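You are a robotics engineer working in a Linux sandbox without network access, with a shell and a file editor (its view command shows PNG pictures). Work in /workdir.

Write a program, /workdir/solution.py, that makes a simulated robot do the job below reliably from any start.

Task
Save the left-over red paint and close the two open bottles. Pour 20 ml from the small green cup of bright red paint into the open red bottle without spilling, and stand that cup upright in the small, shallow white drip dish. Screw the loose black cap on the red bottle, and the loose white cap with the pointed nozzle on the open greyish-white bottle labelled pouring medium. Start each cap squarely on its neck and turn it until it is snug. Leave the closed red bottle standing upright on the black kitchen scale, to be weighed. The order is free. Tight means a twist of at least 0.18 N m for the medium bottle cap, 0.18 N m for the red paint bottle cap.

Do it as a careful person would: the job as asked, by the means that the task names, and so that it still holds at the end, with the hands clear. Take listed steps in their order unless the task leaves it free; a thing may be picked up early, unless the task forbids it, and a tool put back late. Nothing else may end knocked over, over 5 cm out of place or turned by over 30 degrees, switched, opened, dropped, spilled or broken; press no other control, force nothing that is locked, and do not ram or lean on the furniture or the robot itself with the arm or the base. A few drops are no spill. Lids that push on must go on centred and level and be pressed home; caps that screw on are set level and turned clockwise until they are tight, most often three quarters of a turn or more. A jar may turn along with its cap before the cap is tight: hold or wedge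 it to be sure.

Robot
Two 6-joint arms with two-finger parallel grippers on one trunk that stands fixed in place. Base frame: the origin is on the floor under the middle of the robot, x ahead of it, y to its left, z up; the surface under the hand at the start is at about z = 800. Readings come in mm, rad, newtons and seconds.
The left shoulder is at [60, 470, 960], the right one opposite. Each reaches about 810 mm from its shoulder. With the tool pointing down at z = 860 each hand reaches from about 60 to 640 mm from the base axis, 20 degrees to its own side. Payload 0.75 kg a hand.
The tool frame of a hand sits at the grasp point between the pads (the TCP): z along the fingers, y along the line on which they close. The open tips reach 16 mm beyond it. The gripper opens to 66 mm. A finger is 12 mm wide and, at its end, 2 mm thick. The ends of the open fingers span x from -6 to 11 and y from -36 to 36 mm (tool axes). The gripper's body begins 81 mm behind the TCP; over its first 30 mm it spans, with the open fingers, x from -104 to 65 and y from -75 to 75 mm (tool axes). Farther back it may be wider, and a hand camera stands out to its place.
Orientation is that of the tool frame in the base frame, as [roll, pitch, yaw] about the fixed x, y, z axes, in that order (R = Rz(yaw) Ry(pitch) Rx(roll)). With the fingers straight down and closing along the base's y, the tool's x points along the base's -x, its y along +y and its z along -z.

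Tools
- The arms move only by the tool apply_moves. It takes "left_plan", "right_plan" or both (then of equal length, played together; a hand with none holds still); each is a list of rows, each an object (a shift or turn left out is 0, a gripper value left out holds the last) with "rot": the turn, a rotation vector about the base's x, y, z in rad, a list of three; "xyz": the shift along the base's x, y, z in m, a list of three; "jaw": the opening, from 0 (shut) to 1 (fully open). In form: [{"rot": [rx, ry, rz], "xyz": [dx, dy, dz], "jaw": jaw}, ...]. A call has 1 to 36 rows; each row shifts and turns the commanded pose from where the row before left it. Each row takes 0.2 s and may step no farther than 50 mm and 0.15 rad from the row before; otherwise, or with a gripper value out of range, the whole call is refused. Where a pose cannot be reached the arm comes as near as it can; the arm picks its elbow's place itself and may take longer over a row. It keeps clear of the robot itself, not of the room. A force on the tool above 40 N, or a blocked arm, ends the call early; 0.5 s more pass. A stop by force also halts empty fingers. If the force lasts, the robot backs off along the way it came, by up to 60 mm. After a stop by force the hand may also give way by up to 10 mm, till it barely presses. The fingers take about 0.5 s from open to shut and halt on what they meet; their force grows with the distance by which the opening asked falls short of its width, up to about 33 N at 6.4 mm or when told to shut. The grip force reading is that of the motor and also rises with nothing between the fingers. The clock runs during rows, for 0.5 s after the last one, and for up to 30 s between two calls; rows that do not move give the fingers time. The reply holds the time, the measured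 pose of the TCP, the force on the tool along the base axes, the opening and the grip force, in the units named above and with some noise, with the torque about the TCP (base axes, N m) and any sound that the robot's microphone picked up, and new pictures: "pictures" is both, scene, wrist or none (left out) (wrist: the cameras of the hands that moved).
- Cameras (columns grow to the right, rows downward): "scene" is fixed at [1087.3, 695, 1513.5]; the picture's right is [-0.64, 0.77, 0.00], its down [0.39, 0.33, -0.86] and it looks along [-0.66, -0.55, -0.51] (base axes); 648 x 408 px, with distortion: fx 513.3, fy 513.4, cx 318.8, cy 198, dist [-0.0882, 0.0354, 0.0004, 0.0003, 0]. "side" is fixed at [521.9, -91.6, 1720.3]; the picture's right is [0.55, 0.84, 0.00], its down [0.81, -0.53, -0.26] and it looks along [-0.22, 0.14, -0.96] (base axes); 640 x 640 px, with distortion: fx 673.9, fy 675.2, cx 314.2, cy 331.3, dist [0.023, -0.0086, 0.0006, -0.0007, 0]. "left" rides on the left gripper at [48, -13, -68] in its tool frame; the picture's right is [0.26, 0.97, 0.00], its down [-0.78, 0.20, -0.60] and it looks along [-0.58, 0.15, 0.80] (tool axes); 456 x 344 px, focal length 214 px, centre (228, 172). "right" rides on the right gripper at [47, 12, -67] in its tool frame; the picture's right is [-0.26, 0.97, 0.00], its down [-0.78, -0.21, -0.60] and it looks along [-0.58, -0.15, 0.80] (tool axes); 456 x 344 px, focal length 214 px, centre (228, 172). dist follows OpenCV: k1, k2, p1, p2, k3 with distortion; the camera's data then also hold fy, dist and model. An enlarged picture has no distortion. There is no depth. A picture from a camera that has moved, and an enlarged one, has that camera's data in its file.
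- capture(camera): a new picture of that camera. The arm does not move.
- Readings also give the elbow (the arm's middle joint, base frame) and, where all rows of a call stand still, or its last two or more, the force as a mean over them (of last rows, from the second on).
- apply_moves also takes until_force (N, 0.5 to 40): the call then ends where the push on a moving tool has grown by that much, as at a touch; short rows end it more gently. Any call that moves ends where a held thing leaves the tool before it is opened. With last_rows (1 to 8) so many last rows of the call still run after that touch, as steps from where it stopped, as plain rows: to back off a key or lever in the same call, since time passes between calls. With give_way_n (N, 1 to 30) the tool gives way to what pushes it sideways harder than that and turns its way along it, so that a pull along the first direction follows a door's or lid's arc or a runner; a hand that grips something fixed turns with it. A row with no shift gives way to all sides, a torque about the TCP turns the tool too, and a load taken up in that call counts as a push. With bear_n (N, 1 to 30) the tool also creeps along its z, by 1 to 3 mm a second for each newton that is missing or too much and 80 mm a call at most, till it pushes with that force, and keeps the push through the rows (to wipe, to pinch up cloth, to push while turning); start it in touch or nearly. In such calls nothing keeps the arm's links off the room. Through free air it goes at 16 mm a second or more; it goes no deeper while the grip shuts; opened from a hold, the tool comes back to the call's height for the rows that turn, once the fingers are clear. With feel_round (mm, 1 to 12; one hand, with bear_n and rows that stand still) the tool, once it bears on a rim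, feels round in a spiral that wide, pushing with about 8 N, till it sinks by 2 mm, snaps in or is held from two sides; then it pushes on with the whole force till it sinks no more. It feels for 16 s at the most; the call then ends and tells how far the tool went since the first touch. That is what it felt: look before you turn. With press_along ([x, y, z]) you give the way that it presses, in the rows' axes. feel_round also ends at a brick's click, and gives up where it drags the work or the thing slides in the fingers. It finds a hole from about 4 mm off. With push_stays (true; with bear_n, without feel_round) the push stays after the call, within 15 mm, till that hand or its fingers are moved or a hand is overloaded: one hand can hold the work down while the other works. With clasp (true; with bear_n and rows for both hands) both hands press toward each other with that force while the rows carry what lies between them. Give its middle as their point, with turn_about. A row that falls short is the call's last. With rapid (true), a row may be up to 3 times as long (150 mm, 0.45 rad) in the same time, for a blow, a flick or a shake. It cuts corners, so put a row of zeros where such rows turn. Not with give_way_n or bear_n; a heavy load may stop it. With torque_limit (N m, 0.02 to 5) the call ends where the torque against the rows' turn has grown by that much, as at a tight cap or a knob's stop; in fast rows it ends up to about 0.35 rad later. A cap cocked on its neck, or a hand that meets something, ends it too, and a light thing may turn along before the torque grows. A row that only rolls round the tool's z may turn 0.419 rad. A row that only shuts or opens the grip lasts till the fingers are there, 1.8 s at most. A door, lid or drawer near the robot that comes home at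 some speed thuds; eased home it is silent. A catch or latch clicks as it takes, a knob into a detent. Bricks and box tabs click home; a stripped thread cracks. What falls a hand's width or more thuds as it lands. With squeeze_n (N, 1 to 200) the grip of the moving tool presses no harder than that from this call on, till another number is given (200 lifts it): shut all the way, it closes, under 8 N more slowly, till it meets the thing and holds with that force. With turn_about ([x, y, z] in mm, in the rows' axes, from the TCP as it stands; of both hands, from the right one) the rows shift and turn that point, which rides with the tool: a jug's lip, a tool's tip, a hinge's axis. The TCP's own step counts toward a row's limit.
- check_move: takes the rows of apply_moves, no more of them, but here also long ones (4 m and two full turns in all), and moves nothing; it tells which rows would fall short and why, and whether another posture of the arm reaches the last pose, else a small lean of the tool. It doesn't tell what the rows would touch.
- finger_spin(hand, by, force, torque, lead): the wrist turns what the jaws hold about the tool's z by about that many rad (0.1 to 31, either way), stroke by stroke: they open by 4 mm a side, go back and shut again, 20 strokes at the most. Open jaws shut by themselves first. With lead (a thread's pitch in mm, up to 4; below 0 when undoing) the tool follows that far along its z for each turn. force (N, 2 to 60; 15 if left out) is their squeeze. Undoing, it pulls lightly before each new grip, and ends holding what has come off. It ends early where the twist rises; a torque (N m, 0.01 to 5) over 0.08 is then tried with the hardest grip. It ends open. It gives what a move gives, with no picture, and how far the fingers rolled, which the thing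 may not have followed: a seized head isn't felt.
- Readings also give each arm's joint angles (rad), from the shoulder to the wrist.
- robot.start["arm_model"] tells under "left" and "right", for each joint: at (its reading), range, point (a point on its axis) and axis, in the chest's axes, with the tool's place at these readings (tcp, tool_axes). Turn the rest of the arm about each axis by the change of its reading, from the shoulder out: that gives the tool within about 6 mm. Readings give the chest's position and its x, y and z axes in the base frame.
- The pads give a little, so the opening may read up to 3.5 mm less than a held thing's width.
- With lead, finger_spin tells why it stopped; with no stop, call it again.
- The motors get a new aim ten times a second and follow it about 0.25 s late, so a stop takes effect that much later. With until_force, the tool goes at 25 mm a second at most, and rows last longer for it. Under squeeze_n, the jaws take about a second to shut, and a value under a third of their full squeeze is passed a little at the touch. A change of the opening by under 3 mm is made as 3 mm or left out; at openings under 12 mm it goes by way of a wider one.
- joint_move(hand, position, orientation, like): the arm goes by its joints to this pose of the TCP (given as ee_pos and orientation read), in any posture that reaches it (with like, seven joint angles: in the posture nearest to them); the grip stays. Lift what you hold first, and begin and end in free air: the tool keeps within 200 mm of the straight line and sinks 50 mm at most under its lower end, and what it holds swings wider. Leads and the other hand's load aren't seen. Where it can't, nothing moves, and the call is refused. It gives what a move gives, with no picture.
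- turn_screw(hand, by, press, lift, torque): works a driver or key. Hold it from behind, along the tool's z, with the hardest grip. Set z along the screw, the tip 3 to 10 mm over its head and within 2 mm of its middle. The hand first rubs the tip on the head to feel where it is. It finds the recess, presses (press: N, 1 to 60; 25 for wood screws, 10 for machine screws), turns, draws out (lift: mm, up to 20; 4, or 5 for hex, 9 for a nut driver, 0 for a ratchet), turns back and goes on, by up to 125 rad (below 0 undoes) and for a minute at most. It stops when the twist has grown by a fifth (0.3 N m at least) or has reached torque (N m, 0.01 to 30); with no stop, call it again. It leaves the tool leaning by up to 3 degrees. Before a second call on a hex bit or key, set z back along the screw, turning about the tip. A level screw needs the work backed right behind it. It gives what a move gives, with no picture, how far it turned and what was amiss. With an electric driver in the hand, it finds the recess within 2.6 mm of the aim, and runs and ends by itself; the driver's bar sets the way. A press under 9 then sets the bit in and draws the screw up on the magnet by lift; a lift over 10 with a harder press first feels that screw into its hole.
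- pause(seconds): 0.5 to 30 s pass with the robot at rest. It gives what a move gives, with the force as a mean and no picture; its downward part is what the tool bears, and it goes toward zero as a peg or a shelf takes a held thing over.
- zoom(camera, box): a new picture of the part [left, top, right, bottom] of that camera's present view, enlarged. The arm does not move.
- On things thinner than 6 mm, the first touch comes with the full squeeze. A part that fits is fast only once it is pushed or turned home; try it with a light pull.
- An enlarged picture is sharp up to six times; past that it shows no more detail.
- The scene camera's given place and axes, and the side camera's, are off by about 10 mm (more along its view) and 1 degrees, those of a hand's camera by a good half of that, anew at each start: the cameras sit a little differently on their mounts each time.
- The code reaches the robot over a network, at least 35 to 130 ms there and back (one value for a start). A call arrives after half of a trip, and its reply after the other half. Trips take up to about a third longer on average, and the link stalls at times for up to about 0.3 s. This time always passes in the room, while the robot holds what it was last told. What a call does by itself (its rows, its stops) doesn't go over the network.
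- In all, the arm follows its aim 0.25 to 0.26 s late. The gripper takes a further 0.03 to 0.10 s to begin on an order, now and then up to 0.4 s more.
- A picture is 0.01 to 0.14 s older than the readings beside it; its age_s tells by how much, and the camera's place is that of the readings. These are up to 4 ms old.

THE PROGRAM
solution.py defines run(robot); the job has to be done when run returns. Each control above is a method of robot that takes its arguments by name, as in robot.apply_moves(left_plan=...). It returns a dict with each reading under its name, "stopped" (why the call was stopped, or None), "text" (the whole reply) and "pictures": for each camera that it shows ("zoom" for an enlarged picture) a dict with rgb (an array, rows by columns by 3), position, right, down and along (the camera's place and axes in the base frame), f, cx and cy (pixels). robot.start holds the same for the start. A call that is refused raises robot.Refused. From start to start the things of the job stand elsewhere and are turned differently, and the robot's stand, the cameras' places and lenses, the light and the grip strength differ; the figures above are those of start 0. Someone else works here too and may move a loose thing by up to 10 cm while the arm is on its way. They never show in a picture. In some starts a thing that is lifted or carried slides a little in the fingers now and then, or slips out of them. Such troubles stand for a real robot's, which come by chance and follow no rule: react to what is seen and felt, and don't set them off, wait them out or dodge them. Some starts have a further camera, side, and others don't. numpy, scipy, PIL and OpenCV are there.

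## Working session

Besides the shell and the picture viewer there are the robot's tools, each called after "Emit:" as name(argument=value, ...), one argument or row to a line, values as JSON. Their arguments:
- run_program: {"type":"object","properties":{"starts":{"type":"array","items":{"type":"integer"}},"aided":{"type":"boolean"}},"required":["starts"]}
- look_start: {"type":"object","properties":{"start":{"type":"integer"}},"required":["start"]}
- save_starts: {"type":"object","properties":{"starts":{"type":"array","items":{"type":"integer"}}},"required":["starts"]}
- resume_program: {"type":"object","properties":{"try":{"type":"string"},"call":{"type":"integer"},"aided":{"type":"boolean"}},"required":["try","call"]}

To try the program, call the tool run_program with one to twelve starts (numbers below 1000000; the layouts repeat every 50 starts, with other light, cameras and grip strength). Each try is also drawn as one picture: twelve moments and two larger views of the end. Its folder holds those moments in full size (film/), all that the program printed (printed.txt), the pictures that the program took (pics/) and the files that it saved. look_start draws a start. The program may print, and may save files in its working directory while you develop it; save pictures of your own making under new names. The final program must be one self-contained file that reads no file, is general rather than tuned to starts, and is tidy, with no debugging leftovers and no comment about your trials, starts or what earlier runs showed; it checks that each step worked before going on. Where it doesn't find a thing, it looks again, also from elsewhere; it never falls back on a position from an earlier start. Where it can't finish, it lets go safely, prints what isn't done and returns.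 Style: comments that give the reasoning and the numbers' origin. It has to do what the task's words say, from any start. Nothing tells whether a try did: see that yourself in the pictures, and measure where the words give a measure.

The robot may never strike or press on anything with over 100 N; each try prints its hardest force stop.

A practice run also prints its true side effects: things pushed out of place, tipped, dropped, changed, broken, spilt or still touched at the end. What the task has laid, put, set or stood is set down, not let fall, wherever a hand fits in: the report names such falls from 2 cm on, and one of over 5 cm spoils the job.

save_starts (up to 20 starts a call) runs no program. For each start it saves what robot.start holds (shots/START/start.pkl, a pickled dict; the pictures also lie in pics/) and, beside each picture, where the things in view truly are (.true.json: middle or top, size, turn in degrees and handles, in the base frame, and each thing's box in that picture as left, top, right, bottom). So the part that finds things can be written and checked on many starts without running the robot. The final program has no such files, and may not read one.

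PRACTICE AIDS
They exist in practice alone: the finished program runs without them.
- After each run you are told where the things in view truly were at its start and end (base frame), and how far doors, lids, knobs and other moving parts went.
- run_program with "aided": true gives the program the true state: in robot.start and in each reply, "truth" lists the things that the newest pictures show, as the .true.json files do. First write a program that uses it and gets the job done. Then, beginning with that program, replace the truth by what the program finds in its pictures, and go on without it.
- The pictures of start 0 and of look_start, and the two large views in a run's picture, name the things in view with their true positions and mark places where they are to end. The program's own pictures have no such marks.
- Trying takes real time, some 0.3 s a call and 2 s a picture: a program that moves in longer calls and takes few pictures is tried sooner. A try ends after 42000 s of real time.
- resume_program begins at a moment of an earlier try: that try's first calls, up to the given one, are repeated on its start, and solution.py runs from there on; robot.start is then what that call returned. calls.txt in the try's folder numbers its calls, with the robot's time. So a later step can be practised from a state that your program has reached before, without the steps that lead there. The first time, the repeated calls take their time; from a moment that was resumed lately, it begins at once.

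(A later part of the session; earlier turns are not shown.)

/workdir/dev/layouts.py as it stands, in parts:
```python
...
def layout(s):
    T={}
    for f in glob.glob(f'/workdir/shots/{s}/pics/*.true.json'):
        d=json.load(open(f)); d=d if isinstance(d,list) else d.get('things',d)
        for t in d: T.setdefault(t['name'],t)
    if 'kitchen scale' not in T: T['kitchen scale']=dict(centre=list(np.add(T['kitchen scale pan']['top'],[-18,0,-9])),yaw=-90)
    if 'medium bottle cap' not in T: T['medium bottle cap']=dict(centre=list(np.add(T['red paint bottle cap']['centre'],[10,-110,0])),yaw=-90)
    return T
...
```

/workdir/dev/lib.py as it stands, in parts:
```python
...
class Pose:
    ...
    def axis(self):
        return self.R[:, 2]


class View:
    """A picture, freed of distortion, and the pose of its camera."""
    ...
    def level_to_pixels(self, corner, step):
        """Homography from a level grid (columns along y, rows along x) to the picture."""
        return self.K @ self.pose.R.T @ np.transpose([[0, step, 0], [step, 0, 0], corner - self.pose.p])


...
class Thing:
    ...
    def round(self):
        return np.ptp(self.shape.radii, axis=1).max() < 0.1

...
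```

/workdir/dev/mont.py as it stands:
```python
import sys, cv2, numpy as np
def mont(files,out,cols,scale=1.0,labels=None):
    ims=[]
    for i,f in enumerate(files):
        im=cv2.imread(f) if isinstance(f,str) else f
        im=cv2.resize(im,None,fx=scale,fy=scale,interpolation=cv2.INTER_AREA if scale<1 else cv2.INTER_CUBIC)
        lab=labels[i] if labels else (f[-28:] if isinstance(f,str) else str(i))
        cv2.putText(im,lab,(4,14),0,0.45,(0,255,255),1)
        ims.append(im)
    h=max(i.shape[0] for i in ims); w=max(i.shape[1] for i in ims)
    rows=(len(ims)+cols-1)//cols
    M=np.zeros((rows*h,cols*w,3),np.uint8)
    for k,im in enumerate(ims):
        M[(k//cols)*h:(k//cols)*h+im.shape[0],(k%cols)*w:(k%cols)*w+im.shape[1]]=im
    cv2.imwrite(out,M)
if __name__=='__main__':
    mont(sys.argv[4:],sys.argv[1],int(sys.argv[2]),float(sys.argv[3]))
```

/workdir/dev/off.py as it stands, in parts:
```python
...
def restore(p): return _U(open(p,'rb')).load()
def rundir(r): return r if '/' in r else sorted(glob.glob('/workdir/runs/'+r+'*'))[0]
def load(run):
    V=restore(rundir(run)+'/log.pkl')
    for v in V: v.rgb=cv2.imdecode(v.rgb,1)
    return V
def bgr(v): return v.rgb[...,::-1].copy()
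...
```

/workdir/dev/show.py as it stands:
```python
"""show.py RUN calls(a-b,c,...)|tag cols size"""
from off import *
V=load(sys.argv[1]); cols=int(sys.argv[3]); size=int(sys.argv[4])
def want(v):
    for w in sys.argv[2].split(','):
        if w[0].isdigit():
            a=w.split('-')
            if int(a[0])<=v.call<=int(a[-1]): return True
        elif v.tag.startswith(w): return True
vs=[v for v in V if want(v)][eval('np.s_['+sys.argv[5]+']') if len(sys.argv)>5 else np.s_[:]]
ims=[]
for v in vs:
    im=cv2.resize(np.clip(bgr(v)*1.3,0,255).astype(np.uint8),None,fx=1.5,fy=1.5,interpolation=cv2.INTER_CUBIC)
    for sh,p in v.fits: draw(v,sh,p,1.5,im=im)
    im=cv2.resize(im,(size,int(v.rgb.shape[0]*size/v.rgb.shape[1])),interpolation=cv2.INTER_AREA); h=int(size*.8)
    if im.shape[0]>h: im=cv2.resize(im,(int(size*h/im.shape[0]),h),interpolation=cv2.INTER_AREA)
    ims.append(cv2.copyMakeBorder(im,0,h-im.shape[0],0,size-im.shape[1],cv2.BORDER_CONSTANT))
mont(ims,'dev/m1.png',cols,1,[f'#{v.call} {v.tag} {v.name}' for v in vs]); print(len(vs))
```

View /workdir/runs/024_start0/film.png

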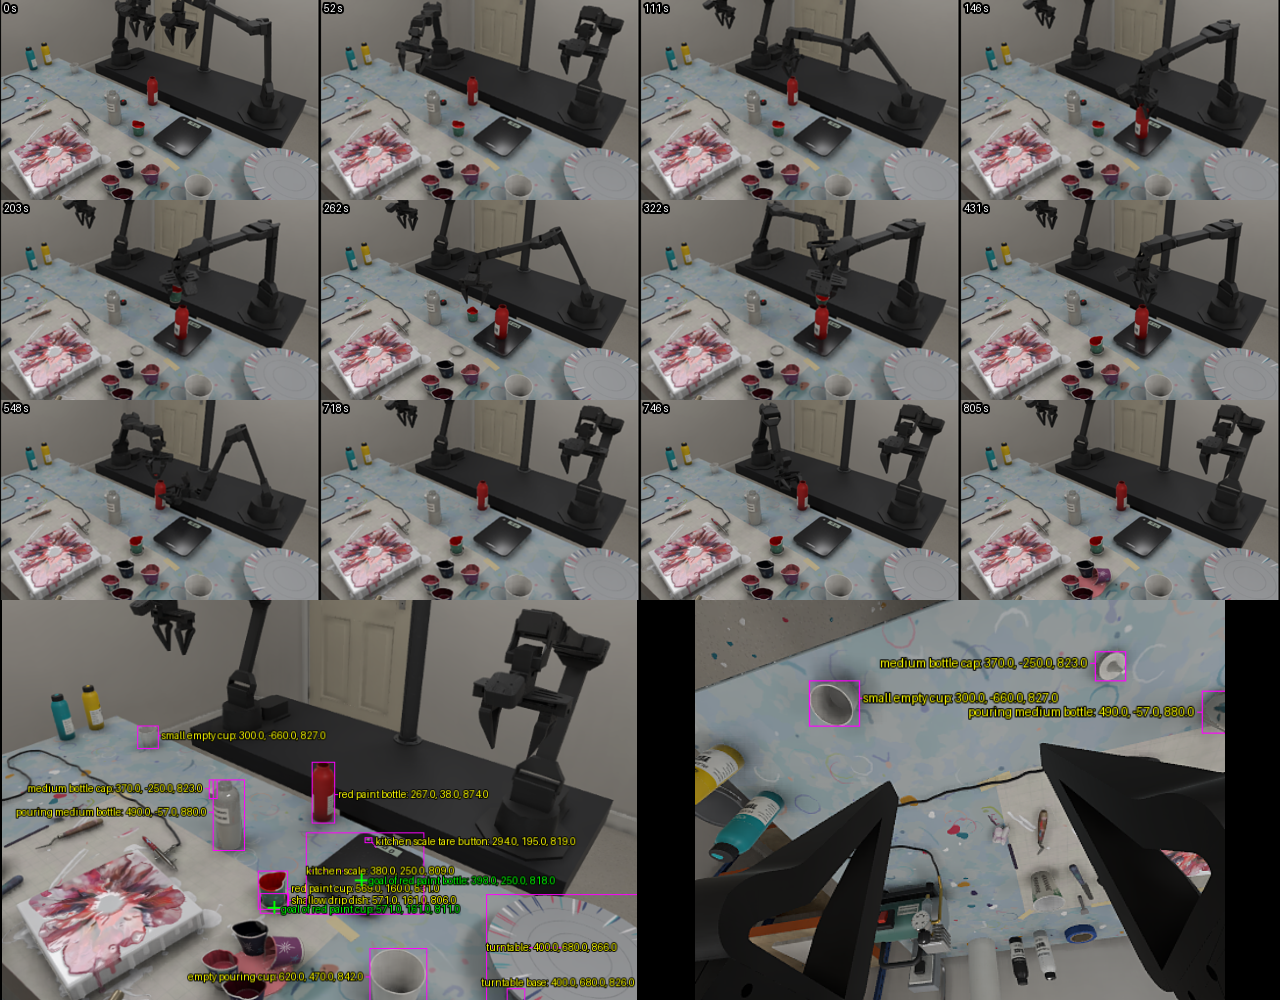

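```bash
cd /workdir; tail -n +151 runs/024_start0/notes.txt | cut -c1-190; python3 dev/show.py 024 111-116,189 4 400; cat /tmp/mock1.txt | cut -c1-220
```

```text
 450.3 #306   settle left [272.  31. 957.] [-1.1  0.3  1.7] -> [-1.1  0.3  1.7] 0.3deg n 0 F [-8. 20. -7.]
 451.3 #307   settle left [272.  31. 941.] [ 2.1 -0.4  1.9] -> [ 2.1 -0.4  1.9] 0.4deg n 0 F [ 3. -4.  4.]
 451.3 #307 carry:left  
 451.3 #310 refresh:left False 
 451.3 #313 measure_held:red bottle,left at [269.2  29.5 824.9] moved [-1.5 -0.6  0.7] [-0.   0.1 -0. ] deg tilt 0.4 like 0.52 true-mine [-4.4  1.  -0.6] tilt 0 
 458.1 #316   settle left [272.  32. 816.] [ 3.5 -0.2  2.7] -> [-0.2 -0.2  1.2] 0.3deg n 2 F [-9. 17. -5.]
 467.4 #323   settle left [272.  32. 806.] [-0.5 -1.7  1.2] -> [ 1.1 -0.4 -0.4] 0.6deg n 6 F [-4. 10. -1.]
 471.0 #325 jaws: left (66,) -> 65.9 F 0.1 
 473.6 #326 release:left  
 478.5 #327 put:left  
 478.5 #329 measure:red bottle at [273.5  29.2 800. ] moved [ 0.7 -0.3  0. ] [0. 0. 0.] deg tilt 0.0 like 0.53 true-mine [-4.5  1.8 -0.7] tilt 0 
 480.5 #330 jaws: left (66,) -> 65.9 F 0.0 
 489.6 #333   settle left [244.  90. 891.] [ 2.3 -0.9  3.2] -> [0.4 0.1 0.5] 0.4deg n 1 F [-4.  4.  8.]
 489.6 #336 search:white cap True [ 378. -249.  800.] true-mine [-7.6 -0.6 -0.8] tilt 0 
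 489.6 #336 refresh:left,red bottle False 
 489.6 #339 measure:red bottle,left at [274.7  30.4 800. ] moved [1.2 1.2 0. ] [0. 0. 0.] deg tilt 0.0 like 0.43 true-mine [-5.7  0.6 -0.7] tilt 0 
 501.5 #346   settle left [252.  78. 890.] [ 0.6 -0.6  1.2] -> [ 0.7 -0.1  0.2] 0.6deg n 6 F [ 4. -4.  5.]
 507.5 #350   settle left [271.  38. 886.] [0.2 0.4 3.3] -> [ 0.1 -0.1 -0.4] 0.3deg n 3 F [ 2. -6. -8.]
 509.3 #351 jaws: left (0, 28) -> 51.1 F 25.2 
 511.1 #352 jaws: right (np.float64(59.8),) -> 60.0 F 0.1 
 519.1 #356   settle right [ 366. -140.  860.] [-2.9 -0.8  8.5] -> [ 0.2 -0.1  0.1] 0.3deg n 3 F [-1. -1. -9.]
 519.1 #359 refresh:right,black cap False 
 519.1 #362 measure:black cap,right at [ 366.6 -140.   800. ] moved [0.5 0.1 0. ] [0. 0. 0.] deg tilt 0.0 like 0.51 true-mine [-6.6  0.   0. ] tilt 0 
 522.9 #363   settle right [ 367. -140.  845.] [ 0.2 -0.  -1.4] -> [ 0.2 -0.  -1.4] 0.2deg n 0 F [2. 1. 6.]
 530.9 #369   settle right [ 367. -140.  820.] [ 2.1  1.2 -0.5] -> [-0.5 -0.1 -0.2] 0.4deg n 5 F [-9. -8.  2.]
 533.7 #370 jaws: right (0, 15) -> 34.6 F 13.8 
 537.1 #372   settle right [ 367. -140.  845.] [-0.4  0.3  4.4] -> [ 0.3 -0.1  0.1] 0.2deg n 1 F [11. 11. -6.]
 537.1 #372 take:black cap  
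 540.5 #373   settle right [ 367. -140.  989.] [-2.5 -2.2 -1.4] -> [-2.5 -2.2 -1.4] 0.4deg n 0 F [ 1.  1. -8.]
 550.3 #375   settle right [275.  30. 989.] [ 0.9 -1.6 -3.5] -> [ 0.9 -1.6 -3.5] 1.8deg n 0 F [-11. -24.  -8.]
 550.3 #375 carry:right  
 550.3 #379 measure_held:black cap,right at [271.9  32.3 971. ] moved [-0.1 -0.3  0.2] [-0.8  0.2  0. ] deg tilt 2.5 like 0.27 true-mine [-4.1  1.4 -1. ] tilt 2 
 550.3 #382 measure:red bottle,right at [270.   29.3 800. ] moved [-4.7 -1.1  0. ] [0. 0. 0.] deg tilt 0.0 like 0.43 true-mine [-4.   0.7  2.3] tilt 0 
 559.5 #387   settle right [270.  29. 957.] [-0.4 -1.8  6.4] -> [-0.  -0.  -0.6] 0.1deg n 4 F [ 6. 16.  4.]
 564.0 #390   settle right [270.  29. 952.] [-0.9  0.1  0.7] -> [-0.3  0.2  0.6] 0.4deg n 2 F [10. 20.  5.]
 569.6 #394   settle right [270.  29. 947.] [ 0.1 -0.1 -3.9] -> [-0. -0.  1.] 0.6deg n 3 F [4. 9. 7.]
 575.1 #397 jaws: right (0,) -> 34.2 F 30.9 
 599.1 #420 jaws: right (np.float64(49.8),) -> 49.8 F 0.1 
 605.2 #427   settle right [269.  29. 963.] [-1.   0.9 -1.3] -> [-4.8  3.3  5.1] 27.1deg n 6 F [ 8. 14.  6.]
 606.9 #428 jaws: right (0,) -> 34.4 F 32.6 
 608.5 #429 jaws: right (np.float64(49.8),) -> 49.4 F 0.1 
 614.5 #436   settle right [272.  26. 957.] [-1.9  1.4  0.3] -> [-3.5  3.3  6.2] 44.1deg n 6 F [13. 26.  8.]
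 616.1 #437 jaws: right (0,) -> 34.1 F 33.5 
 617.7 #438 jaws: right (np.float64(49.8),) -> 50.2 F 0.4 
 623.6 #445   settle right [273.  24. 953.] [-6.   2.9  0.7] -> [-5.8  3.8  1.1] 43.9deg n 6 F [ 5. 14.  4.]
 625.2 #446 jaws: right (0,) -> 34.2 F 32.6 
 626.8 #447 jaws: right (np.float64(49.8),) -> 50.5 F 1.6 
 632.6 #454   settle right [275.  21. 953.] [-6.7  3.2  0. ] -> [-6.3  4.   0.7] 43.8deg n 6 F [ 4. 15.  4.]
 632.6 #454 carry:right TROUBLE there is no free way for the black cap
 632.6 #454 put:right TROUBLE there is no free way for the black cap
 634.4 #455 jaws: right (np.float64(59.8),) -> 60.1 F 1.6 
 634.4 #455 release:right TROUBLE the right arm can't reach [276. -10. 992.]
 641.2 #457 SOUND ['heard: thud, thud']
 641.2 #457 jaws: left (66,) -> 66.0 F 0.1 
 643.6 #458 release:left  
 648.8 #468 search:red bottle False [270.  29. 800.]  
 704.4 #486 search:red bottle True [687. 215. 800.] true-mine [-426.  -174.8   -0.7] tilt 0 
 704.4 #486 search:black cap True [292. 182. 818.]  
 704.4 #486 ===== 3 close the red bottle
 718.4 #487 jaws: left (66,) -> 66.0 F 0.1 
 726.0 #491   settle left [638. 235. 987.] [-1.5 -2.2 12.7] -> [ 1.5  0.5 -0.7] 0.2deg n 3 F [23. -9.  3.]
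 726.0 #494 search:red bottle False [687. 215. 800.]  
 726.0 #494 refresh:left,red bottle TROUBLE the red bottle is no longer where it was
 726.0 #494 take:red bottle TROUBLE the red bottle is no longer where it was
 731.6 #503 search:red bottle True [266.  38. 800.] true-mine [-5.   1.7 -0.7] tilt 0 
 731.6 #503 search:black cap True [687. 218. 800.]  
 731.6 #503 ===== 3 close the red bottle
 737.9 #504 jaws: right (66,) -> 65.7 F 0.1 
 746.0 #506   settle right [241. -24. 891.] [1.7 0.5 0.9] -> [1.7 0.5 0.9] 0.4deg n 0 F [ -4. -10.   7.]
 746.0 #509 search:black cap True [683. 224. 800.]  
 746.0 #509 refresh:right,red bottle False 
 746.0 #512 measure:red bottle,right at [265.8  38.2 800. ] moved [-0.3 -0.1  0. ] [0. 0. 0.] deg tilt 0.0 like 0.38 true-mine [-4.8  1.8 -0.7] tilt 0 
 755.9 #518   settle right [246. -10. 890.] [0.  0.  2.5] -> [0.7 0.1 0.4] 0.4deg n 5 F [ -2.  -4. -13.]
 759.6 #520   settle right [262.  30. 886.] [ 1.4 -0.6 -0.1] -> [-0.7 -0.2  0.2] 0.3deg n 1 F [-4. -9.  5.]
 761.4 #521 jaws: right (0, 28) -> 50.8 F 25.0 
 767.0 #522 jaws: left (np.float64(59.8),) -> 60.0 F 0.1 
 771.5 #523   settle left [662. 242. 855.] [-1.8 -1.1 -0.2] -> [-1.8 -1.1 -0.2] 0.9deg n 0 F [-16.   7.   7.]
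 771.5 #526 search:black cap True [684. 222. 800.]  
 771.5 #526 search:dish True [466. 302. 818.] true-mine [ 104.6 -141.4  -17.5] tilt 0 
 771.5 #526 refresh:left,black cap True 
 775.2 #527 jaws: left (np.float64(59.8),) -> 60.2 F 1.1 
 776.4 #528   settle left [664. 240. 855.] [-1.2 -0.6 -0.3] -> [-1.2 -0.6 -0.3] 0.4deg n 0 F [-16.   7.   6.]
 776.4 #531 search:black cap True [685. 220. 800.]  
 776.4 #531 search:dish True [468. 303. 818.] true-mine [ 103.1 -142.4  -17.5] tilt 0 
 776.4 #531 refresh:left,black cap False 
 776.4 #534 measure:black cap,left at [681.3 221.6 800. ] moved [-3.2  1.9  0. ] [0. 0. 0.] deg tilt 0.0 like 0.22  
 787.7 #541   settle left [667. 234. 843.] [ -1.5   1.7 -10.3] -> [-4.3 -0.5 -8.5] 1.2deg n 6 F [-13.   6.  36.]
 788.7 #542 STOPPED left stopped in row 2 (left hand): the force on the tool passed its limit at 40 N (the readings are from after the stop); the commanded pose is now the measured one [673.
 788.7 #542 take:black cap TROUBLE the left arm was stopped: stopped in row 2 (left hand): the force on the tool passed its limit at 40 N (the readings are from after the stop); the commande
 788.7 #542 take:black cap TROUBLE the left arm was stopped: stopped in row 2 (left hand): the force on the tool passed its limit at 40 N (the readings are from after the stop); the commande
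 790.3 #543 jaws: right (66,) -> 65.8 F 0.0 
 792.7 #544 release:right  
7
0 | | L:red0.0 L:cup0.3 | | L:red0.0 L:red1.5 R:bla0.0 | L:red0.0 | R:med0.6 L:med1.5 R:whi0.0 | R:med0.6 | (-2.1, 'close the medium bottle', 'left') 1184 rows 24s
Trying to pour 20 ml into the red bottle: the cup can't be gripped
Trying to pour 20 ml into the red bottle: the cup can't be gripped
Trying to pour 20 ml into the red bottle: the cup can't be gripped
Trying to pour 20 ml into the red bottle: the cup can't be gripped
Not done: pour 20 ml into the red bottle; stand the cup in the dish; close the red bottle; stand the red bottle on the scale; close the medium bottle; put the medium bottle back; see that all is still in place
1 | | L:red0.3 R:cup0.3 R:cup0.3 R:cup0.3 R:cup0.3 R:cup0.3 | R:cup0.3 R:cup0.3 R:cup0.3 R:cup0.3 R:cup0.3 | R:cup0.3 R:cup0.3 R:cup0.3 R:cup0.3 R:cup0.3 | R:cup0.3 R:cup0.3 R:cup0.3 R:cup0.3 R:cup0.3 (4.0, 'pour 20 ml i
2 | | L:red0.3 L:cup0.3 | | L:red0.0 L:red1.5 R:bla0.0 | L:red0.0 | R:med0.0 L:med1.5 R:whi0.0 | R:med0.0 | (-2.1, 'close the medium bottle', 'left') 1216 rows 36s
3 | | L:red0.3 L:cup0.0 | | L:red0.0 L:red1.5 R:bla0.0 | L:red0.0 | R:med0.3 L:med1.5 R:whi0.0 | R:med0.3 | (-2.1, 'close the medium bottle', 'left') 1233 rows 40s
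4 | | L:red0.0 L:cup0.0 | | L:red0.0 L:red1.5 R:bla0.3 R:bla0.0 | L:red0.0 | R:med0.3 L:med1.5 R:whi0.0 | R:med0.3 | (-2.0, 'close the medium bottle', 'left') 1335 rows 41s
Trying to close the medium bottle: there is no free way for the white cap
Trying to close the medium bottle: there is no free way for the white cap
Trying to close the medium bottle: there is no free way for the white cap
Trying to close the medium bottle: there is no free way for the white cap
Not done: close the medium bottle; put the medium bottle back; see that all is still in place
5 | | L:red0.0 L:cup0.0 | L:cup0.6 | L:red0.0 L:red1.5 R:bla0.3 R:bla0.0 | L:red0.0 | L:med1.5 R:whi0.0 | L:med1.5 R:whi0.0 | L:med1.5 R:whi0.0 | L:med1.5 R:whi0.0 (-2.0, 'close the medium bottle', 'left') 1643 rows 55s
Trying to close the red bottle: there is no free way for the black cap
Trying to close the red bottle: there is no free way for the black cap
Trying to close the red bottle: there is no free way for the black cap
Trying to close the red bottle: there is no free way for the black cap
Not done: close the red bottle; stand the red bottle on the scale; close the medium bottle; put the medium bottle back; see that all is still in place
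6 | | L:red0.3 L:cup0.0 | | L:red0.3 L:red1.5 R:bla0.3 R:bla0.0 | L:red1.5 R:bla0.0 | L:red1.5 R:bla0.0 | L:red1.5 R:bla0.0 (4.0, 'stand the cup in the dish', 'left') 1353 rows 36s
Trying to stand the cup in the dish: there is no free way for the cup
Trying to stand the cup in the dish: no hand can get at the cup as it stands
Trying to stand the cup in the dish: no hand can get at the cup as it stands
Trying to stand the cup in the dish: no hand can get at the cup as it stands
Not done: stand the cup in the dish; close the red bottle; stand the red bottle on the scale; close the medium bottle; put the medium bottle back; see that all is still in place
7 | | L:red0.6 L:cup0.0 | | | | (-13.3, 'stand the cup in the dish', 'left') 381 rows 199s
8 | | L:red0.6 L:cup0.0 | | L:red0.0 L:red1.5 R:bla0.0 | L:red0.0 | R:med0.0 L:med1.5 R:whi0.0 | R:med0.3 | (-2.2, 'close the medium bottle', 'left') 1212 rows 31s
9 | | L:red0.6 L:cup0.6 | | L:red0.3 L:red1.5 R:bla0.0 | L:red0.3 | R:med0.6 L:med1.5 R:whi0.0 | R:med0.6 | (-2.2, 'close the medium bottle', 'left') 1203 rows 24s
Trying to close the red bottle: there is no free way for the black cap
Trying to close the red bottle: there is no free way for the black cap
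Trying to close the red bottle: there is no free way for the black cap
Trying to close the red bottle: there is no free way for the black cap
Not done: close the red bottle; stand the red bottle on the scale; close the medium bottle; put the medium bottle back; see that all is still in place
10 | | L:red0.3 L:cup0.3 | L:cup0.6 | L:red0.0 L:red1.5 R:bla0.6 R:bla0.0 | L:red1.5 R:bla0.0 | L:red1.5 R:bla0.0 | L:red1.5 R:bla0.0 (4.4, 'pour 20 ml into the red bottle', 'left') 1305 rows 47s
Trying to stand the cup in the dish: there is no free way for the cup
11 | | L:red0.3 L:cup0.3 | | R:cup0.3 | L:red0.0 L:red1.5 R:bla0.3 R:bla0.0 | L:red0.0 | R:med0.0 L:med1.5 R:whi0.0 | R:med0.0 | (-2.1, 'close the medium bottle', 'left') 1408 rows 53s
Trying to stand the cup in the dish: there is no free way for the cup
12 | | L:red0.3 L:cup0.0 | | L:cup0.0 | L:red0.0 L:red1.5 R:bla0.0 | L:red0.0 | R:med0.0 L:med1.5 R:whi0.0 | R:med0.0 | (-2.1, 'close the medium bottle', 'left') 1295 rows 30s
13 | | L:red0.6 L:cup0.0 | L:cup0.6 | L:red0.0 L:red1.5 R:bla0.0 | L:red0.0 | R:med0.0 L:med1.5 R:whi0.0 | R:med0.0 | (-2.1, 'close the medium bottle', 'left') 1326 rows 27s
14 | | L:red0.6 L:cup0.0 | | L:red0.0 L:red1.5 R:bla0.0 | L:red0.0 | R:med0.0 L:med1.5 R:whi0.0 | R:med0.0 | (-2.2, 'close the medium bottle', 'left') 1211 rows 37s
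15 | | L:red0.3 L:cup0.0 | | L:red0.0 L:red1.5 R:bla0.3 R:bla0.0 | L:red0.0 | R:med0.0 L:med1.5 R:whi0.0 | R:med0.0 | (-2.1, 'close the medium bottle', 'left') 1342 rows 32s
Trying to close the red bottle: there is no free way for the black cap
Trying to close the red bottle: there is no free way for the black cap
Trying to close the red bottle: there is no free way for the black cap
Trying to close the red bottle: there is no free way for the black cap
Not done: close the red bottle; stand the red bottle on the scale; close the medium bottle; put the medium bottle back; see that all is still in place
16 | | L:red0.0 L:cup0.3 | | L:red0.0 L:red1.5 R:bla0.0 | L:red1.5 R:bla0.0 | L:red1.5 R:bla0.0 | L:red1.5 R:bla0.0 (4.0, 'pour 20 ml into the red bottle', 'left') 1204 rows 46s
17 | | L:red0.6 L:cup0.3 | | L:red0.0 L:red1.5 R:bla0.0 | L:red0.0 | R:med0.0 L:med1.5 R:whi0.0 | R:med0.0 | (-2.1, 'close the medium bottle', 'left') 1206 rows 27s
18 | | L:red0.6 L:cup0.6 | | L:red0.3 L:red1.5 R:bla0.0 | L:red0.3 | R:med0.0 L:med1.5 R:whi0.0 | R:med0.0 | (-2.1, 'close the medium bottle', 'left') 1179 rows 25s
Trying to close the red bottle: there is no free way for the black cap
19 | | L:red0.6 L:cup0.3 | | L:red0.0 L:red1.5 R:bla0.0 | L:red1.5 R:bla0.0 | L:red0.0 | R:med0.0 L:med1.5 R:whi0.0 | R:med0.0 | (-2.2, 'close the medium bottle', 'left') 1367 rows 35s
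20 | | L:red0.3 L:cup0.3 | | L:red0.0 L:red1.5 R:bla0.6 R:bla0.0 | L:red0.0 | R:med0.3 L:med1.5 R:whi0.0 | R:med0.3 | (-2.2, 'close the medium bottle', 'left') 1331 rows 29s
21 | | L:red0.3 L:cup0.3 | | L:red0.0 L:red1.5 R:bla0.0 | L:red0.0 | R:med0.6 L:med1.5 R:whi0.0 | R:med0.6 | (-2.2, 'close the medium bottle', 'left') 1235 rows 25s
22 | | L:red0.3 L:cup0.3 | | L:red0.0 L:red1.5 R:bla0.0 | L:red0.0 | R:med0.6 L:med1.5 R:whi0.0 | R:med0.6 | (-2.2, 'close the medium bottle', 'left') 1199 rows 26s
23 | | L:red0.6 L:cup0.3 | R:cup0.6 | L:red0.3 L:red1.5 R:bla0.3 R:bla0.0 | L:red0.3 | R:med0.0 L:med1.5 R:whi0.0 | R:med0.0 | (-2.0, 'close the medium bottle', 'left') 1393 rows 36s
24 | | L:red0.6 L:cup0.6 | | L:red0.0 L:red1.5 R:bla0.0 | L:red0.0 | R:med0.0 L:med1.5 R:whi0.0 | R:med0.0 | (-2.1, 'close the medium bottle', 'left') 1186 rows 27s
25 | | L:red0.3 L:cup0.0 | | L:red0.0 L:red1.5 R:bla0.0 | L:red0.0 | R:med0.3 L:med1.5 R:whi0.0 | R:med0.3 | (-2.0, 'close the medium bottle', 'left') 1245 rows 36s
Trying to stand the cup in the dish: there is no free way for the cup
26 | | L:red0.3 L:cup0.3 | | L:cup0.3 | L:red0.0 L:red1.5 R:bla0.0 | L:red0.0 | R:med0.6 L:med1.5 R:whi0.0 | R:med0.6 | (-2.2, 'close the medium bottle', 'left') 1347 rows 41s
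27 | | L:red0.6 L:cup0.3 | | L:red0.0 L:red1.5 R:bla0.0 | L:red0.0 | R:med0.0 L:med1.5 R:whi0.0 | R:med0.0 | (-2.1, 'close the medium bottle', 'left') 1253 rows 30s
28 | | L:red0.3 L:cup0.3 | | L:red0.0 L:red1.5 R:bla0.0 | L:red0.0 | R:med0.0 L:med1.5 R:whi0.0 | R:med0.0 | (-2.1, 'close the medium bottle', 'left') 1216 rows 26s
Trying to stand the cup in the dish: there is no free way for the cup
Trying to close the red bottle: no hand can get at the black cap as it stands
Trying to close the red bottle: no hand can get at the black cap as it stands
Trying to close the red bottle: no hand can get at the black cap as it stands
Trying to close the red bottle: no hand can get at the black cap as it stands
Not done: close the red bottle; stand the red bottle on the scale; close the medium bottle; put the medium bottle back; see that all is still in place
29 | | L:red0.0 L:cup0.3 | | L:cup0.3 | L:red0.0 L:red1.5 | L:red1.5 | L:red1.5 | L:red1.5 (4.0, 'stand the cup in the dish', 'left') 894 rows 33s
30 | | L:red0.3 L:cup0.3 | | L:red0.0 L:red1.5 R:bla0.0 | L:red0.0 | R:med0.3 L:med1.5 R:whi0.0 | R:med0.3 | (-2.2, 'close the medium bottle', 'left') 1175 rows 24s
31 | | L:red0.3 L:cup0.3 | | L:red0.0 L:red1.5 R:bla0.0 | L:red0.0 | R:med0.0 L:med1.5 R:whi0.0 | R:med0.0 | (-2.1, 'close the medium bottle', 'left') 1204 rows 34s
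32 | | L:red0.3 L:cup0.3 | | L:red0.3 L:red1.5 R:bla0.0 | L:red0.3 | R:med0.3 L:med1.5 R:whi0.0 | R:med0.3 | (-2.2, 'close the medium bottle', 'left') 1210 rows 20s
33 | | L:red0.3 L:cup0.3 | R:cup0.6 | L:red0.0 L:red1.5 R:bla0.6 R:bla0.0 | L:red0.0 | R:med0.0 L:med1.5 R:whi0.0 | R:med0.0 | (-2.1, 'close the medium bottle', 'left') 1437 rows 31s
34 | | L:red0.3 L:cup0.6 | | L:red0.0 L:red1.5 R:bla0.0 | L:red0.0 | R:med0.3 L:med1.5 R:whi0.0 | R:med0.3 | (-2.2, 'close the medium bottle', 'left') 1200 rows 25s
Trying to stand the cup in the dish: there is no free way for the cup
35 | | L:red0.6 L:cup0.3 | | R:cup0.3 | L:red0.0 L:red1.5 R:bla0.0 | L:red0.0 | R:med0.0 L:med1.5 R:whi0.0 | R:med0.0 | (-2.1, 'close the medium bottle', 'left') 1290 rows 25s
Trying to stand the cup in the dish: there is no free way for the cup
36 | | L:red0.3 L:cup0.6 | | L:cup0.6 | L:red0.3 L:red1.5 R:bla0.0 | L:red0.3 | R:med0.6 L:med1.5 R:whi0.0 | R:med0.6 | (-2.1, 'close the medium bottle', 'left') 1319 rows 27s
37 | | L:red0.6 L:cup0.0 | | L:red0.0 L:red1.5 R:bla0.0 | L:red0.0 | R:med0.3 L:med1.5 R:whi0.0 | R:med0.3 | (-2.2, 'close the medium bottle', 'left') 1225 rows 33s
38 | | L:red0.6 L:cup0.3 | | L:red0.0 L:red1.5 R:bla0.0 | L:red0.0 | R:med0.0 L:med1.5 R:whi0.0 | R:med0.0 | (-2.2, 'close the medium bottle', 'left') 1178 rows 25s
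39 | | L:red0.6 L:cup0.0 | | L:red0.3 L:red1.5 R:bla0.0 | L:red0.3 | R:med0.0 L:med1.5 R:whi0.0 | R:med0.0 | (-2.1, 'close the medium bottle', 'left') 1228 rows 31s
Trying to stand the cup in the dish: there is no free way for the cup
40 | | L:red0.6 L:cup0.3 | | L:cup0.3 | L:red0.0 L:red1.5 R:bla0.0 | L:red0.0 | R:med0.3 L:med1.5 R:whi0.0 | R:med0.3 | (-2.2, 'close the medium bottle', 'left') 1324 rows 26s
41 | | L:red0.3 L:cup0.3 | | L:red0.0 L:red1.5 R:bla0.0 | L:red0.0 | L:med1.5 R:whi0.0 | | (-2.2, 'close the medium bottle', 'left') 1025 rows 20s
Trying to stand the cup in the dish: there is no free way for the cup
42 | | L:red0.3 L:cup0.3 | | L:cup0.3 | L:red0.0 L:red1.5 R:bla0.0 | L:red0.0 | R:med0.3 L:med1.5 R:whi0.0 | R:med0.3 | (-2.1, 'close the medium bottle', 'left') 1320 rows 24s
Trying to stand the cup in the dish: there is no free way for the cup
43 | | L:red0.3 L:cup0.0 | | L:cup0.6 | L:red0.6 L:red1.5 R:bla0.0 | L:red0.6 | R:med0.3 L:med1.5 R:whi0.0 | R:med0.3 | (-20.4, 'stand the cup in the dish', 'left') 1349 rows 22s
44 | | L:red0.3 L:cup0.3 | | L:red0.0 L:red1.5 R:bla0.0 | L:red0.0 | R:med0.3 L:med1.5 R:whi0.0 | R:med0.3 | (-2.1, 'close the medium bottle', 'left') 1200 rows 23s
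Trying to stand the cup in the dish: there is no free way for the cup
45 | | L:red0.6 L:cup0.3 | | R:cup0.3 | L:red0.3 L:red1.5 R:bla0.0 | L:red0.3 | R:med0.0 L:med1.5 R:whi0.0 | R:med0.0 | (-2.1, 'close the medium bottle', 'left') 1343 rows 36s
46 | | L:red0.6 L:cup0.0 | | L:red0.0 L:red1.5 R:bla0.0 | L:red0.0 | R:med0.0 L:med1.5 R:whi0.0 | R:med0.0 | (-2.1, 'close the medium bottle', 'left') 1226 rows 34s
47 | | L:red0.3 L:cup0.0 | | L:red0.0 L:red1.5 R:bla0.0 | L:red0.0 | R:med0.0 L:med1.5 R:whi0.0 | R:med0.0 | (-2.2, 'close the medium bottle', 'left') 1179 rows 22s
48 | | L:red0.3 L:cup0.3 | | L:red0.0 L:red1.5 R:bla0.0 | L:red0.0 | R:med0.3 L:med1.5 R:whi0.0 | R:med0.3 | (-2.1, 'close the medium bottle', 'left') 1232 rows 30s
49 | | L:red0.0 L:cup0.0 | L:cup0.6 | L:red0.0 L:red1.5 R:bla0.6 R:bla0.0 | L:red0.0 | R:med0.6 L:med1.5 R:whi0.0 | R:med0.6 | (-2.0, 'close the medium bottle', 'left') 1390 rows 28s
```

View /workdir/dev/m1.png

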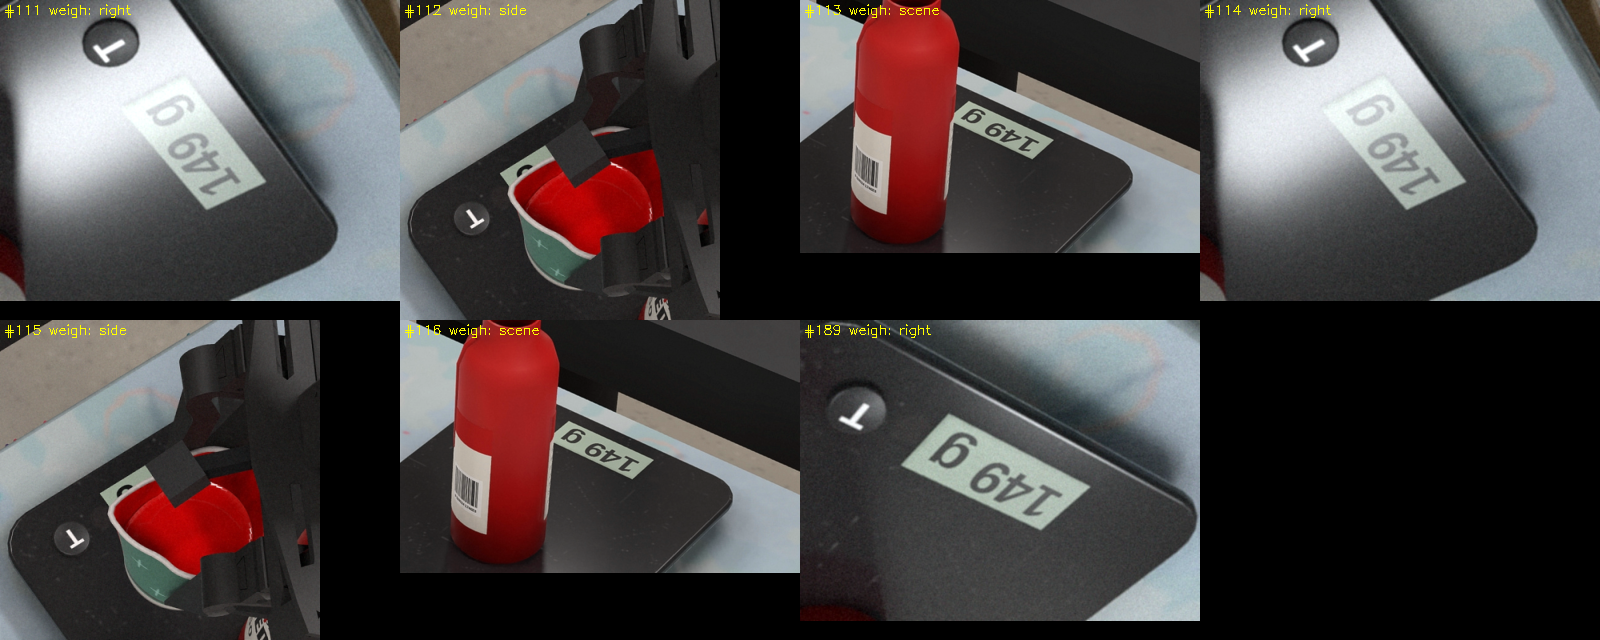

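```bash
cd /workdir; cat > dev/mv.py <<'EOF'
from off import *
M=restore(rundir(sys.argv[1])+'/moves.pkl'); a,b=map(int,sys.argv[2].split('-'))
for m in M:
    if a<=m['call']<=b: print(m['call'],m['arm'][0],m['n'],m['pose'].p.round(1),'ax',np.degrees(m['pose'].axis[:2]).round(1),'q',m['q'].round(3)[[1,2,5]],'gap',m['gap'],'F',np.round(m['F']),'T',m['T'],m['stopped'] or '')
EOF
python3 dev/mv.py 024 348-351;python3 dev/mv.py 024 390-422; python3 dev/show.py 024 376-382 4 400
```

```text
348 l 3 [270.6  38.7 881.6] ax [ 24.7 -51.3] q [ 0.51  2.37 -0.04] gap 65.9 F [  4.  -8. -14.] T [-0.2, 0.0, -0.02] 
349 l 3 [272.   39.2 884.7] ax [ 25.3 -51.1] q [ 0.51  2.37 -0.04] gap 65.9 F [  5.  -8. -12.] T [0.22, 0.14, -0.1] 
350 l 3 [270.7  38.5 886.3] ax [ 24.9 -51.4] q [ 0.51  2.38 -0.04] gap 65.9 F [ 2. -6. -8.] T [0.39, 0.16, 0.08] 
351 l 4 [270.3  38.4 887.7] ax [ 24.7 -51.5] q [ 0.51  2.38 -0.03] gap 51.1 F [ 3. -4. -3.] T [0.05, 0.01, -0.11] 
390 r 3 [269.9  29.  971.7] ax [-0.  -0.2] q [ 0.71  0.77 -2.85] gap 34.6 F [10. 20.  5.] T [-0.33, 0.09, 0.08] 
391 r 7 [269.5  29.  971.3] ax [0.1 0.5] q [ 0.7   0.8  -2.85] gap 34.6 F [12. 25. 10.] T [-0.52, -0.01, -0.01] 
392 r 3 [269.6  28.8 969.9] ax [0.4 0.6] q [ 0.69  0.81 -2.85] gap 34.6 F [12. 24. 12.] T [-0.47, 0.18, 0.03] 
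393 r 3 [269.1  28.6 969.8] ax [0.2 0.5] q [ 0.69  0.81 -2.85] gap 34.6 F [ -7. -17.   1.] T [0.11, -0.24, -0.05] 
394 r 3 [269.6  28.9 966.3] ax [0.3 0.5] q [ 0.69  0.82 -2.85] gap 34.8 F [4. 9. 7.] T [-0.39, 0.16, 0.07] 
395 r 7 [269.4  29.7 961.9] ax [-0.1  0. ] q [ 0.71  0.81 -2.85] gap 34.6 F [-12. -24.  -6.] T [0.4, -0.3, -0.12] 
396 r 7 [269.6  30.  961.7] ax [-0.2  0.2] q [ 0.71  0.81 -2.85] gap 34.6 F [10. 22.  8.] T [-0.4, 0.06, 0.03] 
397 r 4 [269.5  29.8 961.7] ax [0.2 0.3] q [ 0.7   0.82 -2.86] gap 34.2 F [11. 24.  9.] T [-0.31, 0.19, 0.03] 
398 r 2 [269.5  29.8 961.6] ax [0.  0.4] q [ 0.7   0.82 -2.61] gap 34.2 F [12. 25. 11.] T [-0.32, 0.12, 0.05] 
399 r 2 [269.5  29.5 961.7] ax [0.  0.4] q [ 0.7   0.82 -2.36] gap 34.2 F [ 2.  4. -0.] T [0.15, -0.1, 0.03] 
400 r 2 [269.6  29.5 961.6] ax [0.  0.5] q [ 0.7   0.83 -2.11] gap 34.2 F [10. 18.  7.] T [-0.23, 0.06, 0.05] 
401 r 2 [269.7  29.4 961.6] ax [0.  0.5] q [ 0.7   0.83 -1.85] gap 34.2 F [ 7. 14.  6.] T [-0.15, 0.07, 0.04] 
402 r 2 [269.9  29.3 961.7] ax [0.1 0.5] q [ 0.69  0.83 -1.6 ] gap 34.2 F [ 6. 14.  6.] T [-0.24, 0.05, 0.08] 
403 r 2 [269.9  29.1 961.4] ax [0.  0.6] q [ 0.69  0.83 -1.35] gap 34.2 F [11. 25. 11.] T [-0.43, 0.04, 0.12] 
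404 r 2 [269.9  29.1 961.4] ax [0.1 0.6] q [ 0.69  0.83 -1.1 ] gap 34.2 F [11. 22. 11.] T [-0.45, 0.08, 0.11] 
405 r 2 [269.9  28.9 961.3] ax [0.1 0.6] q [ 0.69  0.84 -0.85] gap 34.2 F [ 6. 10.  4.] T [-0.02, -0.05, 0.03] 
406 r 2 [269.8  28.8 961.1] ax [0.1 0.6] q [ 0.69  0.84 -0.6 ] gap 34.2 F [ 5. 10.  4.] T [-0.05, -0.08, 0.06] 
407 r 2 [269.7  28.9 961.2] ax [0.3 0.7] q [ 0.69  0.84 -0.34] gap 34.2 F [12. 23. 13.] T [-0.56, 0.14, 0.09] 
408 r 2 [269.6  28.9 961.1] ax [0.1 0.8] q [ 0.69  0.84 -0.09] gap 34.2 F [ 9. 16.  9.] T [-0.32, -0.11, 0.1] 
409 r 2 [269.4  28.8 961.2] ax [0.2 0.7] q [0.69 0.84 0.16] gap 34.2 F [11. 22. 12.] T [-0.52, 0.08, 0.08] 
410 r 2 [269.4  29.1 961.3] ax [0.1 0.8] q [0.69 0.84 0.42] gap 34.2 F [-0.  2.  1.] T [-0.13, -0.06, 0.05] 
411 r 2 [269.2  29.1 961.2] ax [0.2 0.8] q [0.69 0.85 0.67] gap 34.2 F [11. 22. 11.] T [-0.45, 0.11, 0.08] 
412 r 2 [268.9  29.1 961.2] ax [0.3 0.9] q [0.68 0.85 0.92] gap 34.2 F [10. 20. 12.] T [-0.43, 0.09, 0.12] 
413 r 2 [268.6  28.9 961.2] ax [0.3 1. ] q [0.68 0.86 1.17] gap 34.2 F [2. 6. 3.] T [0.09, 0.02, 0.04] 
414 r 2 [268.4  28.9 961.5] ax [0.3 1. ] q [0.68 0.86 1.42] gap 33.8 F [ 0. -0.  1.] T [-0.09, 0.05, 0.02] 
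415 r 2 [268.4  28.8 961.4] ax [0.3 1. ] q [0.68 0.86 1.68] gap 33.8 F [-2. -3. -1.] T [0.05, 0.06, 0.03] 
416 r 2 [268.4  28.9 961.7] ax [0.4 1. ] q [0.68 0.86 1.93] gap 33.8 F [ -9. -18.  -7.] T [0.49, -0.14, 0.01] 
417 r 2 [268.4  29.  962.1] ax [0.4 0.9] q [0.68 0.85 2.19] gap 33.8 F [ -7. -14.  -5.] T [0.44, -0.14, 0.04] 
418 r 2 [268.4  29.  962.5] ax [0.5 0.9] q [0.68 0.85 2.44] gap 33.8 F [ -8. -16.  -6.] T [0.51, -0.15, 0.03] 
419 r 2 [268.6  28.8 962.6] ax [0.6 0.8] q [0.68 0.85 2.69] gap 33.8 F [-4. -9. -4.] T [0.27, -0.06, 0.0] 
420 r 4 [268.6  28.7 962.5] ax [0.5 0.8] q [0.68 0.85 2.7 ] gap 49.8 F [-2. -3.  0.] T [0.09, -0.05, 0.02] 
421 r 5 [269.6  27.9 964. ] ax [0.5 0.6] q [0.68 0.84 2.99] gap 49.8 F [-11. -25.  -8.] T [0.45, -0.26, 0.77] 
422 r 6 [270.6  27.4 963.9] ax [0.3 0.8] q [0.68 0.84 2.98] gap 49.8 F [-1. -3.  1.] T [-0.14, 0.02, 0.85] 
7
```

View /workdir/dev/m1.png

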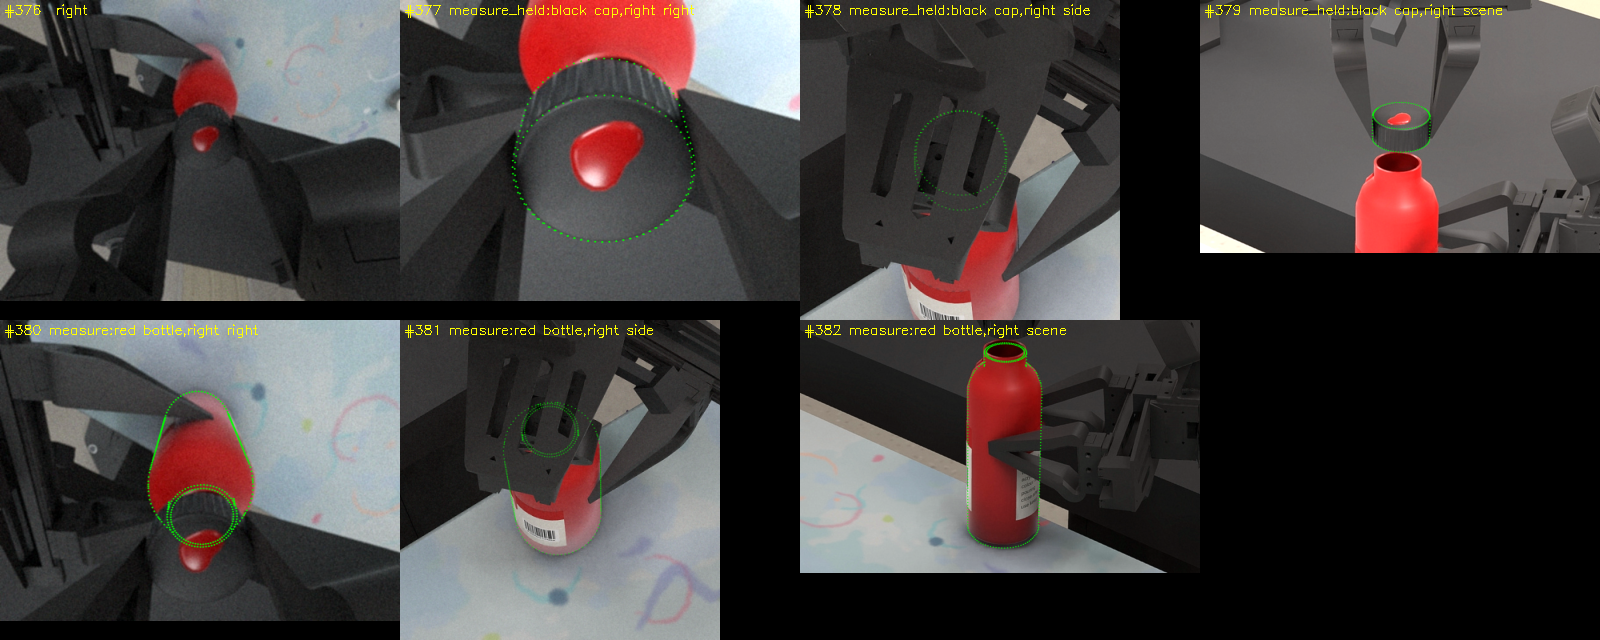

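```bash
cd /workdir; cat > dev/t3.py <<'EOF'
from layouts import *
L=[layout(s) for s in range(50)]
def P(T,n): return np.array(T[n]['centre'][:2])-np.array(T['kitchen scale']['centre'][:2])+[380,250]
for n in ['red paint cup','shallow drip dish','red paint bottle','pouring medium bottle']:
    a=np.array([P(T,n) for T in L]); print(n,a.min(0),a.max(0))
order=np.argsort([-P(T,'shallow drip dish')[0] for T in L])[:12]
ims=[]
for s in order:
    st=pickle.load(open(f'shots/{s}/start.pkl','rb')); v=View(st['pictures']['side']); sh=np.array(L[s]['kitchen scale']['centre'][:2])-[380,250]
    H=v.level_to_pixels(np.r_[400+sh[0],-150+sh[1],830],1.5)
    ims.append(np.clip(cv2.warpPerspective(bgr(v),H,(400,250),flags=cv2.INTER_LINEAR|cv2.WARP_INVERSE_MAP)*1.3,0,255).astype(np.uint8))
mont(ims,'dev/m1.png',4,1,[str(s) for s in order])
EOF
python3 dev/t3.py
```

```text
red paint cup [257. -19.] [486. 117.]
shallow drip dish [362. -26.] [625. 188.]
red paint bottle [ 259. -137.] [453.  76.]
pouring medium bottle [ 394. -320.] [520. -57.]
```

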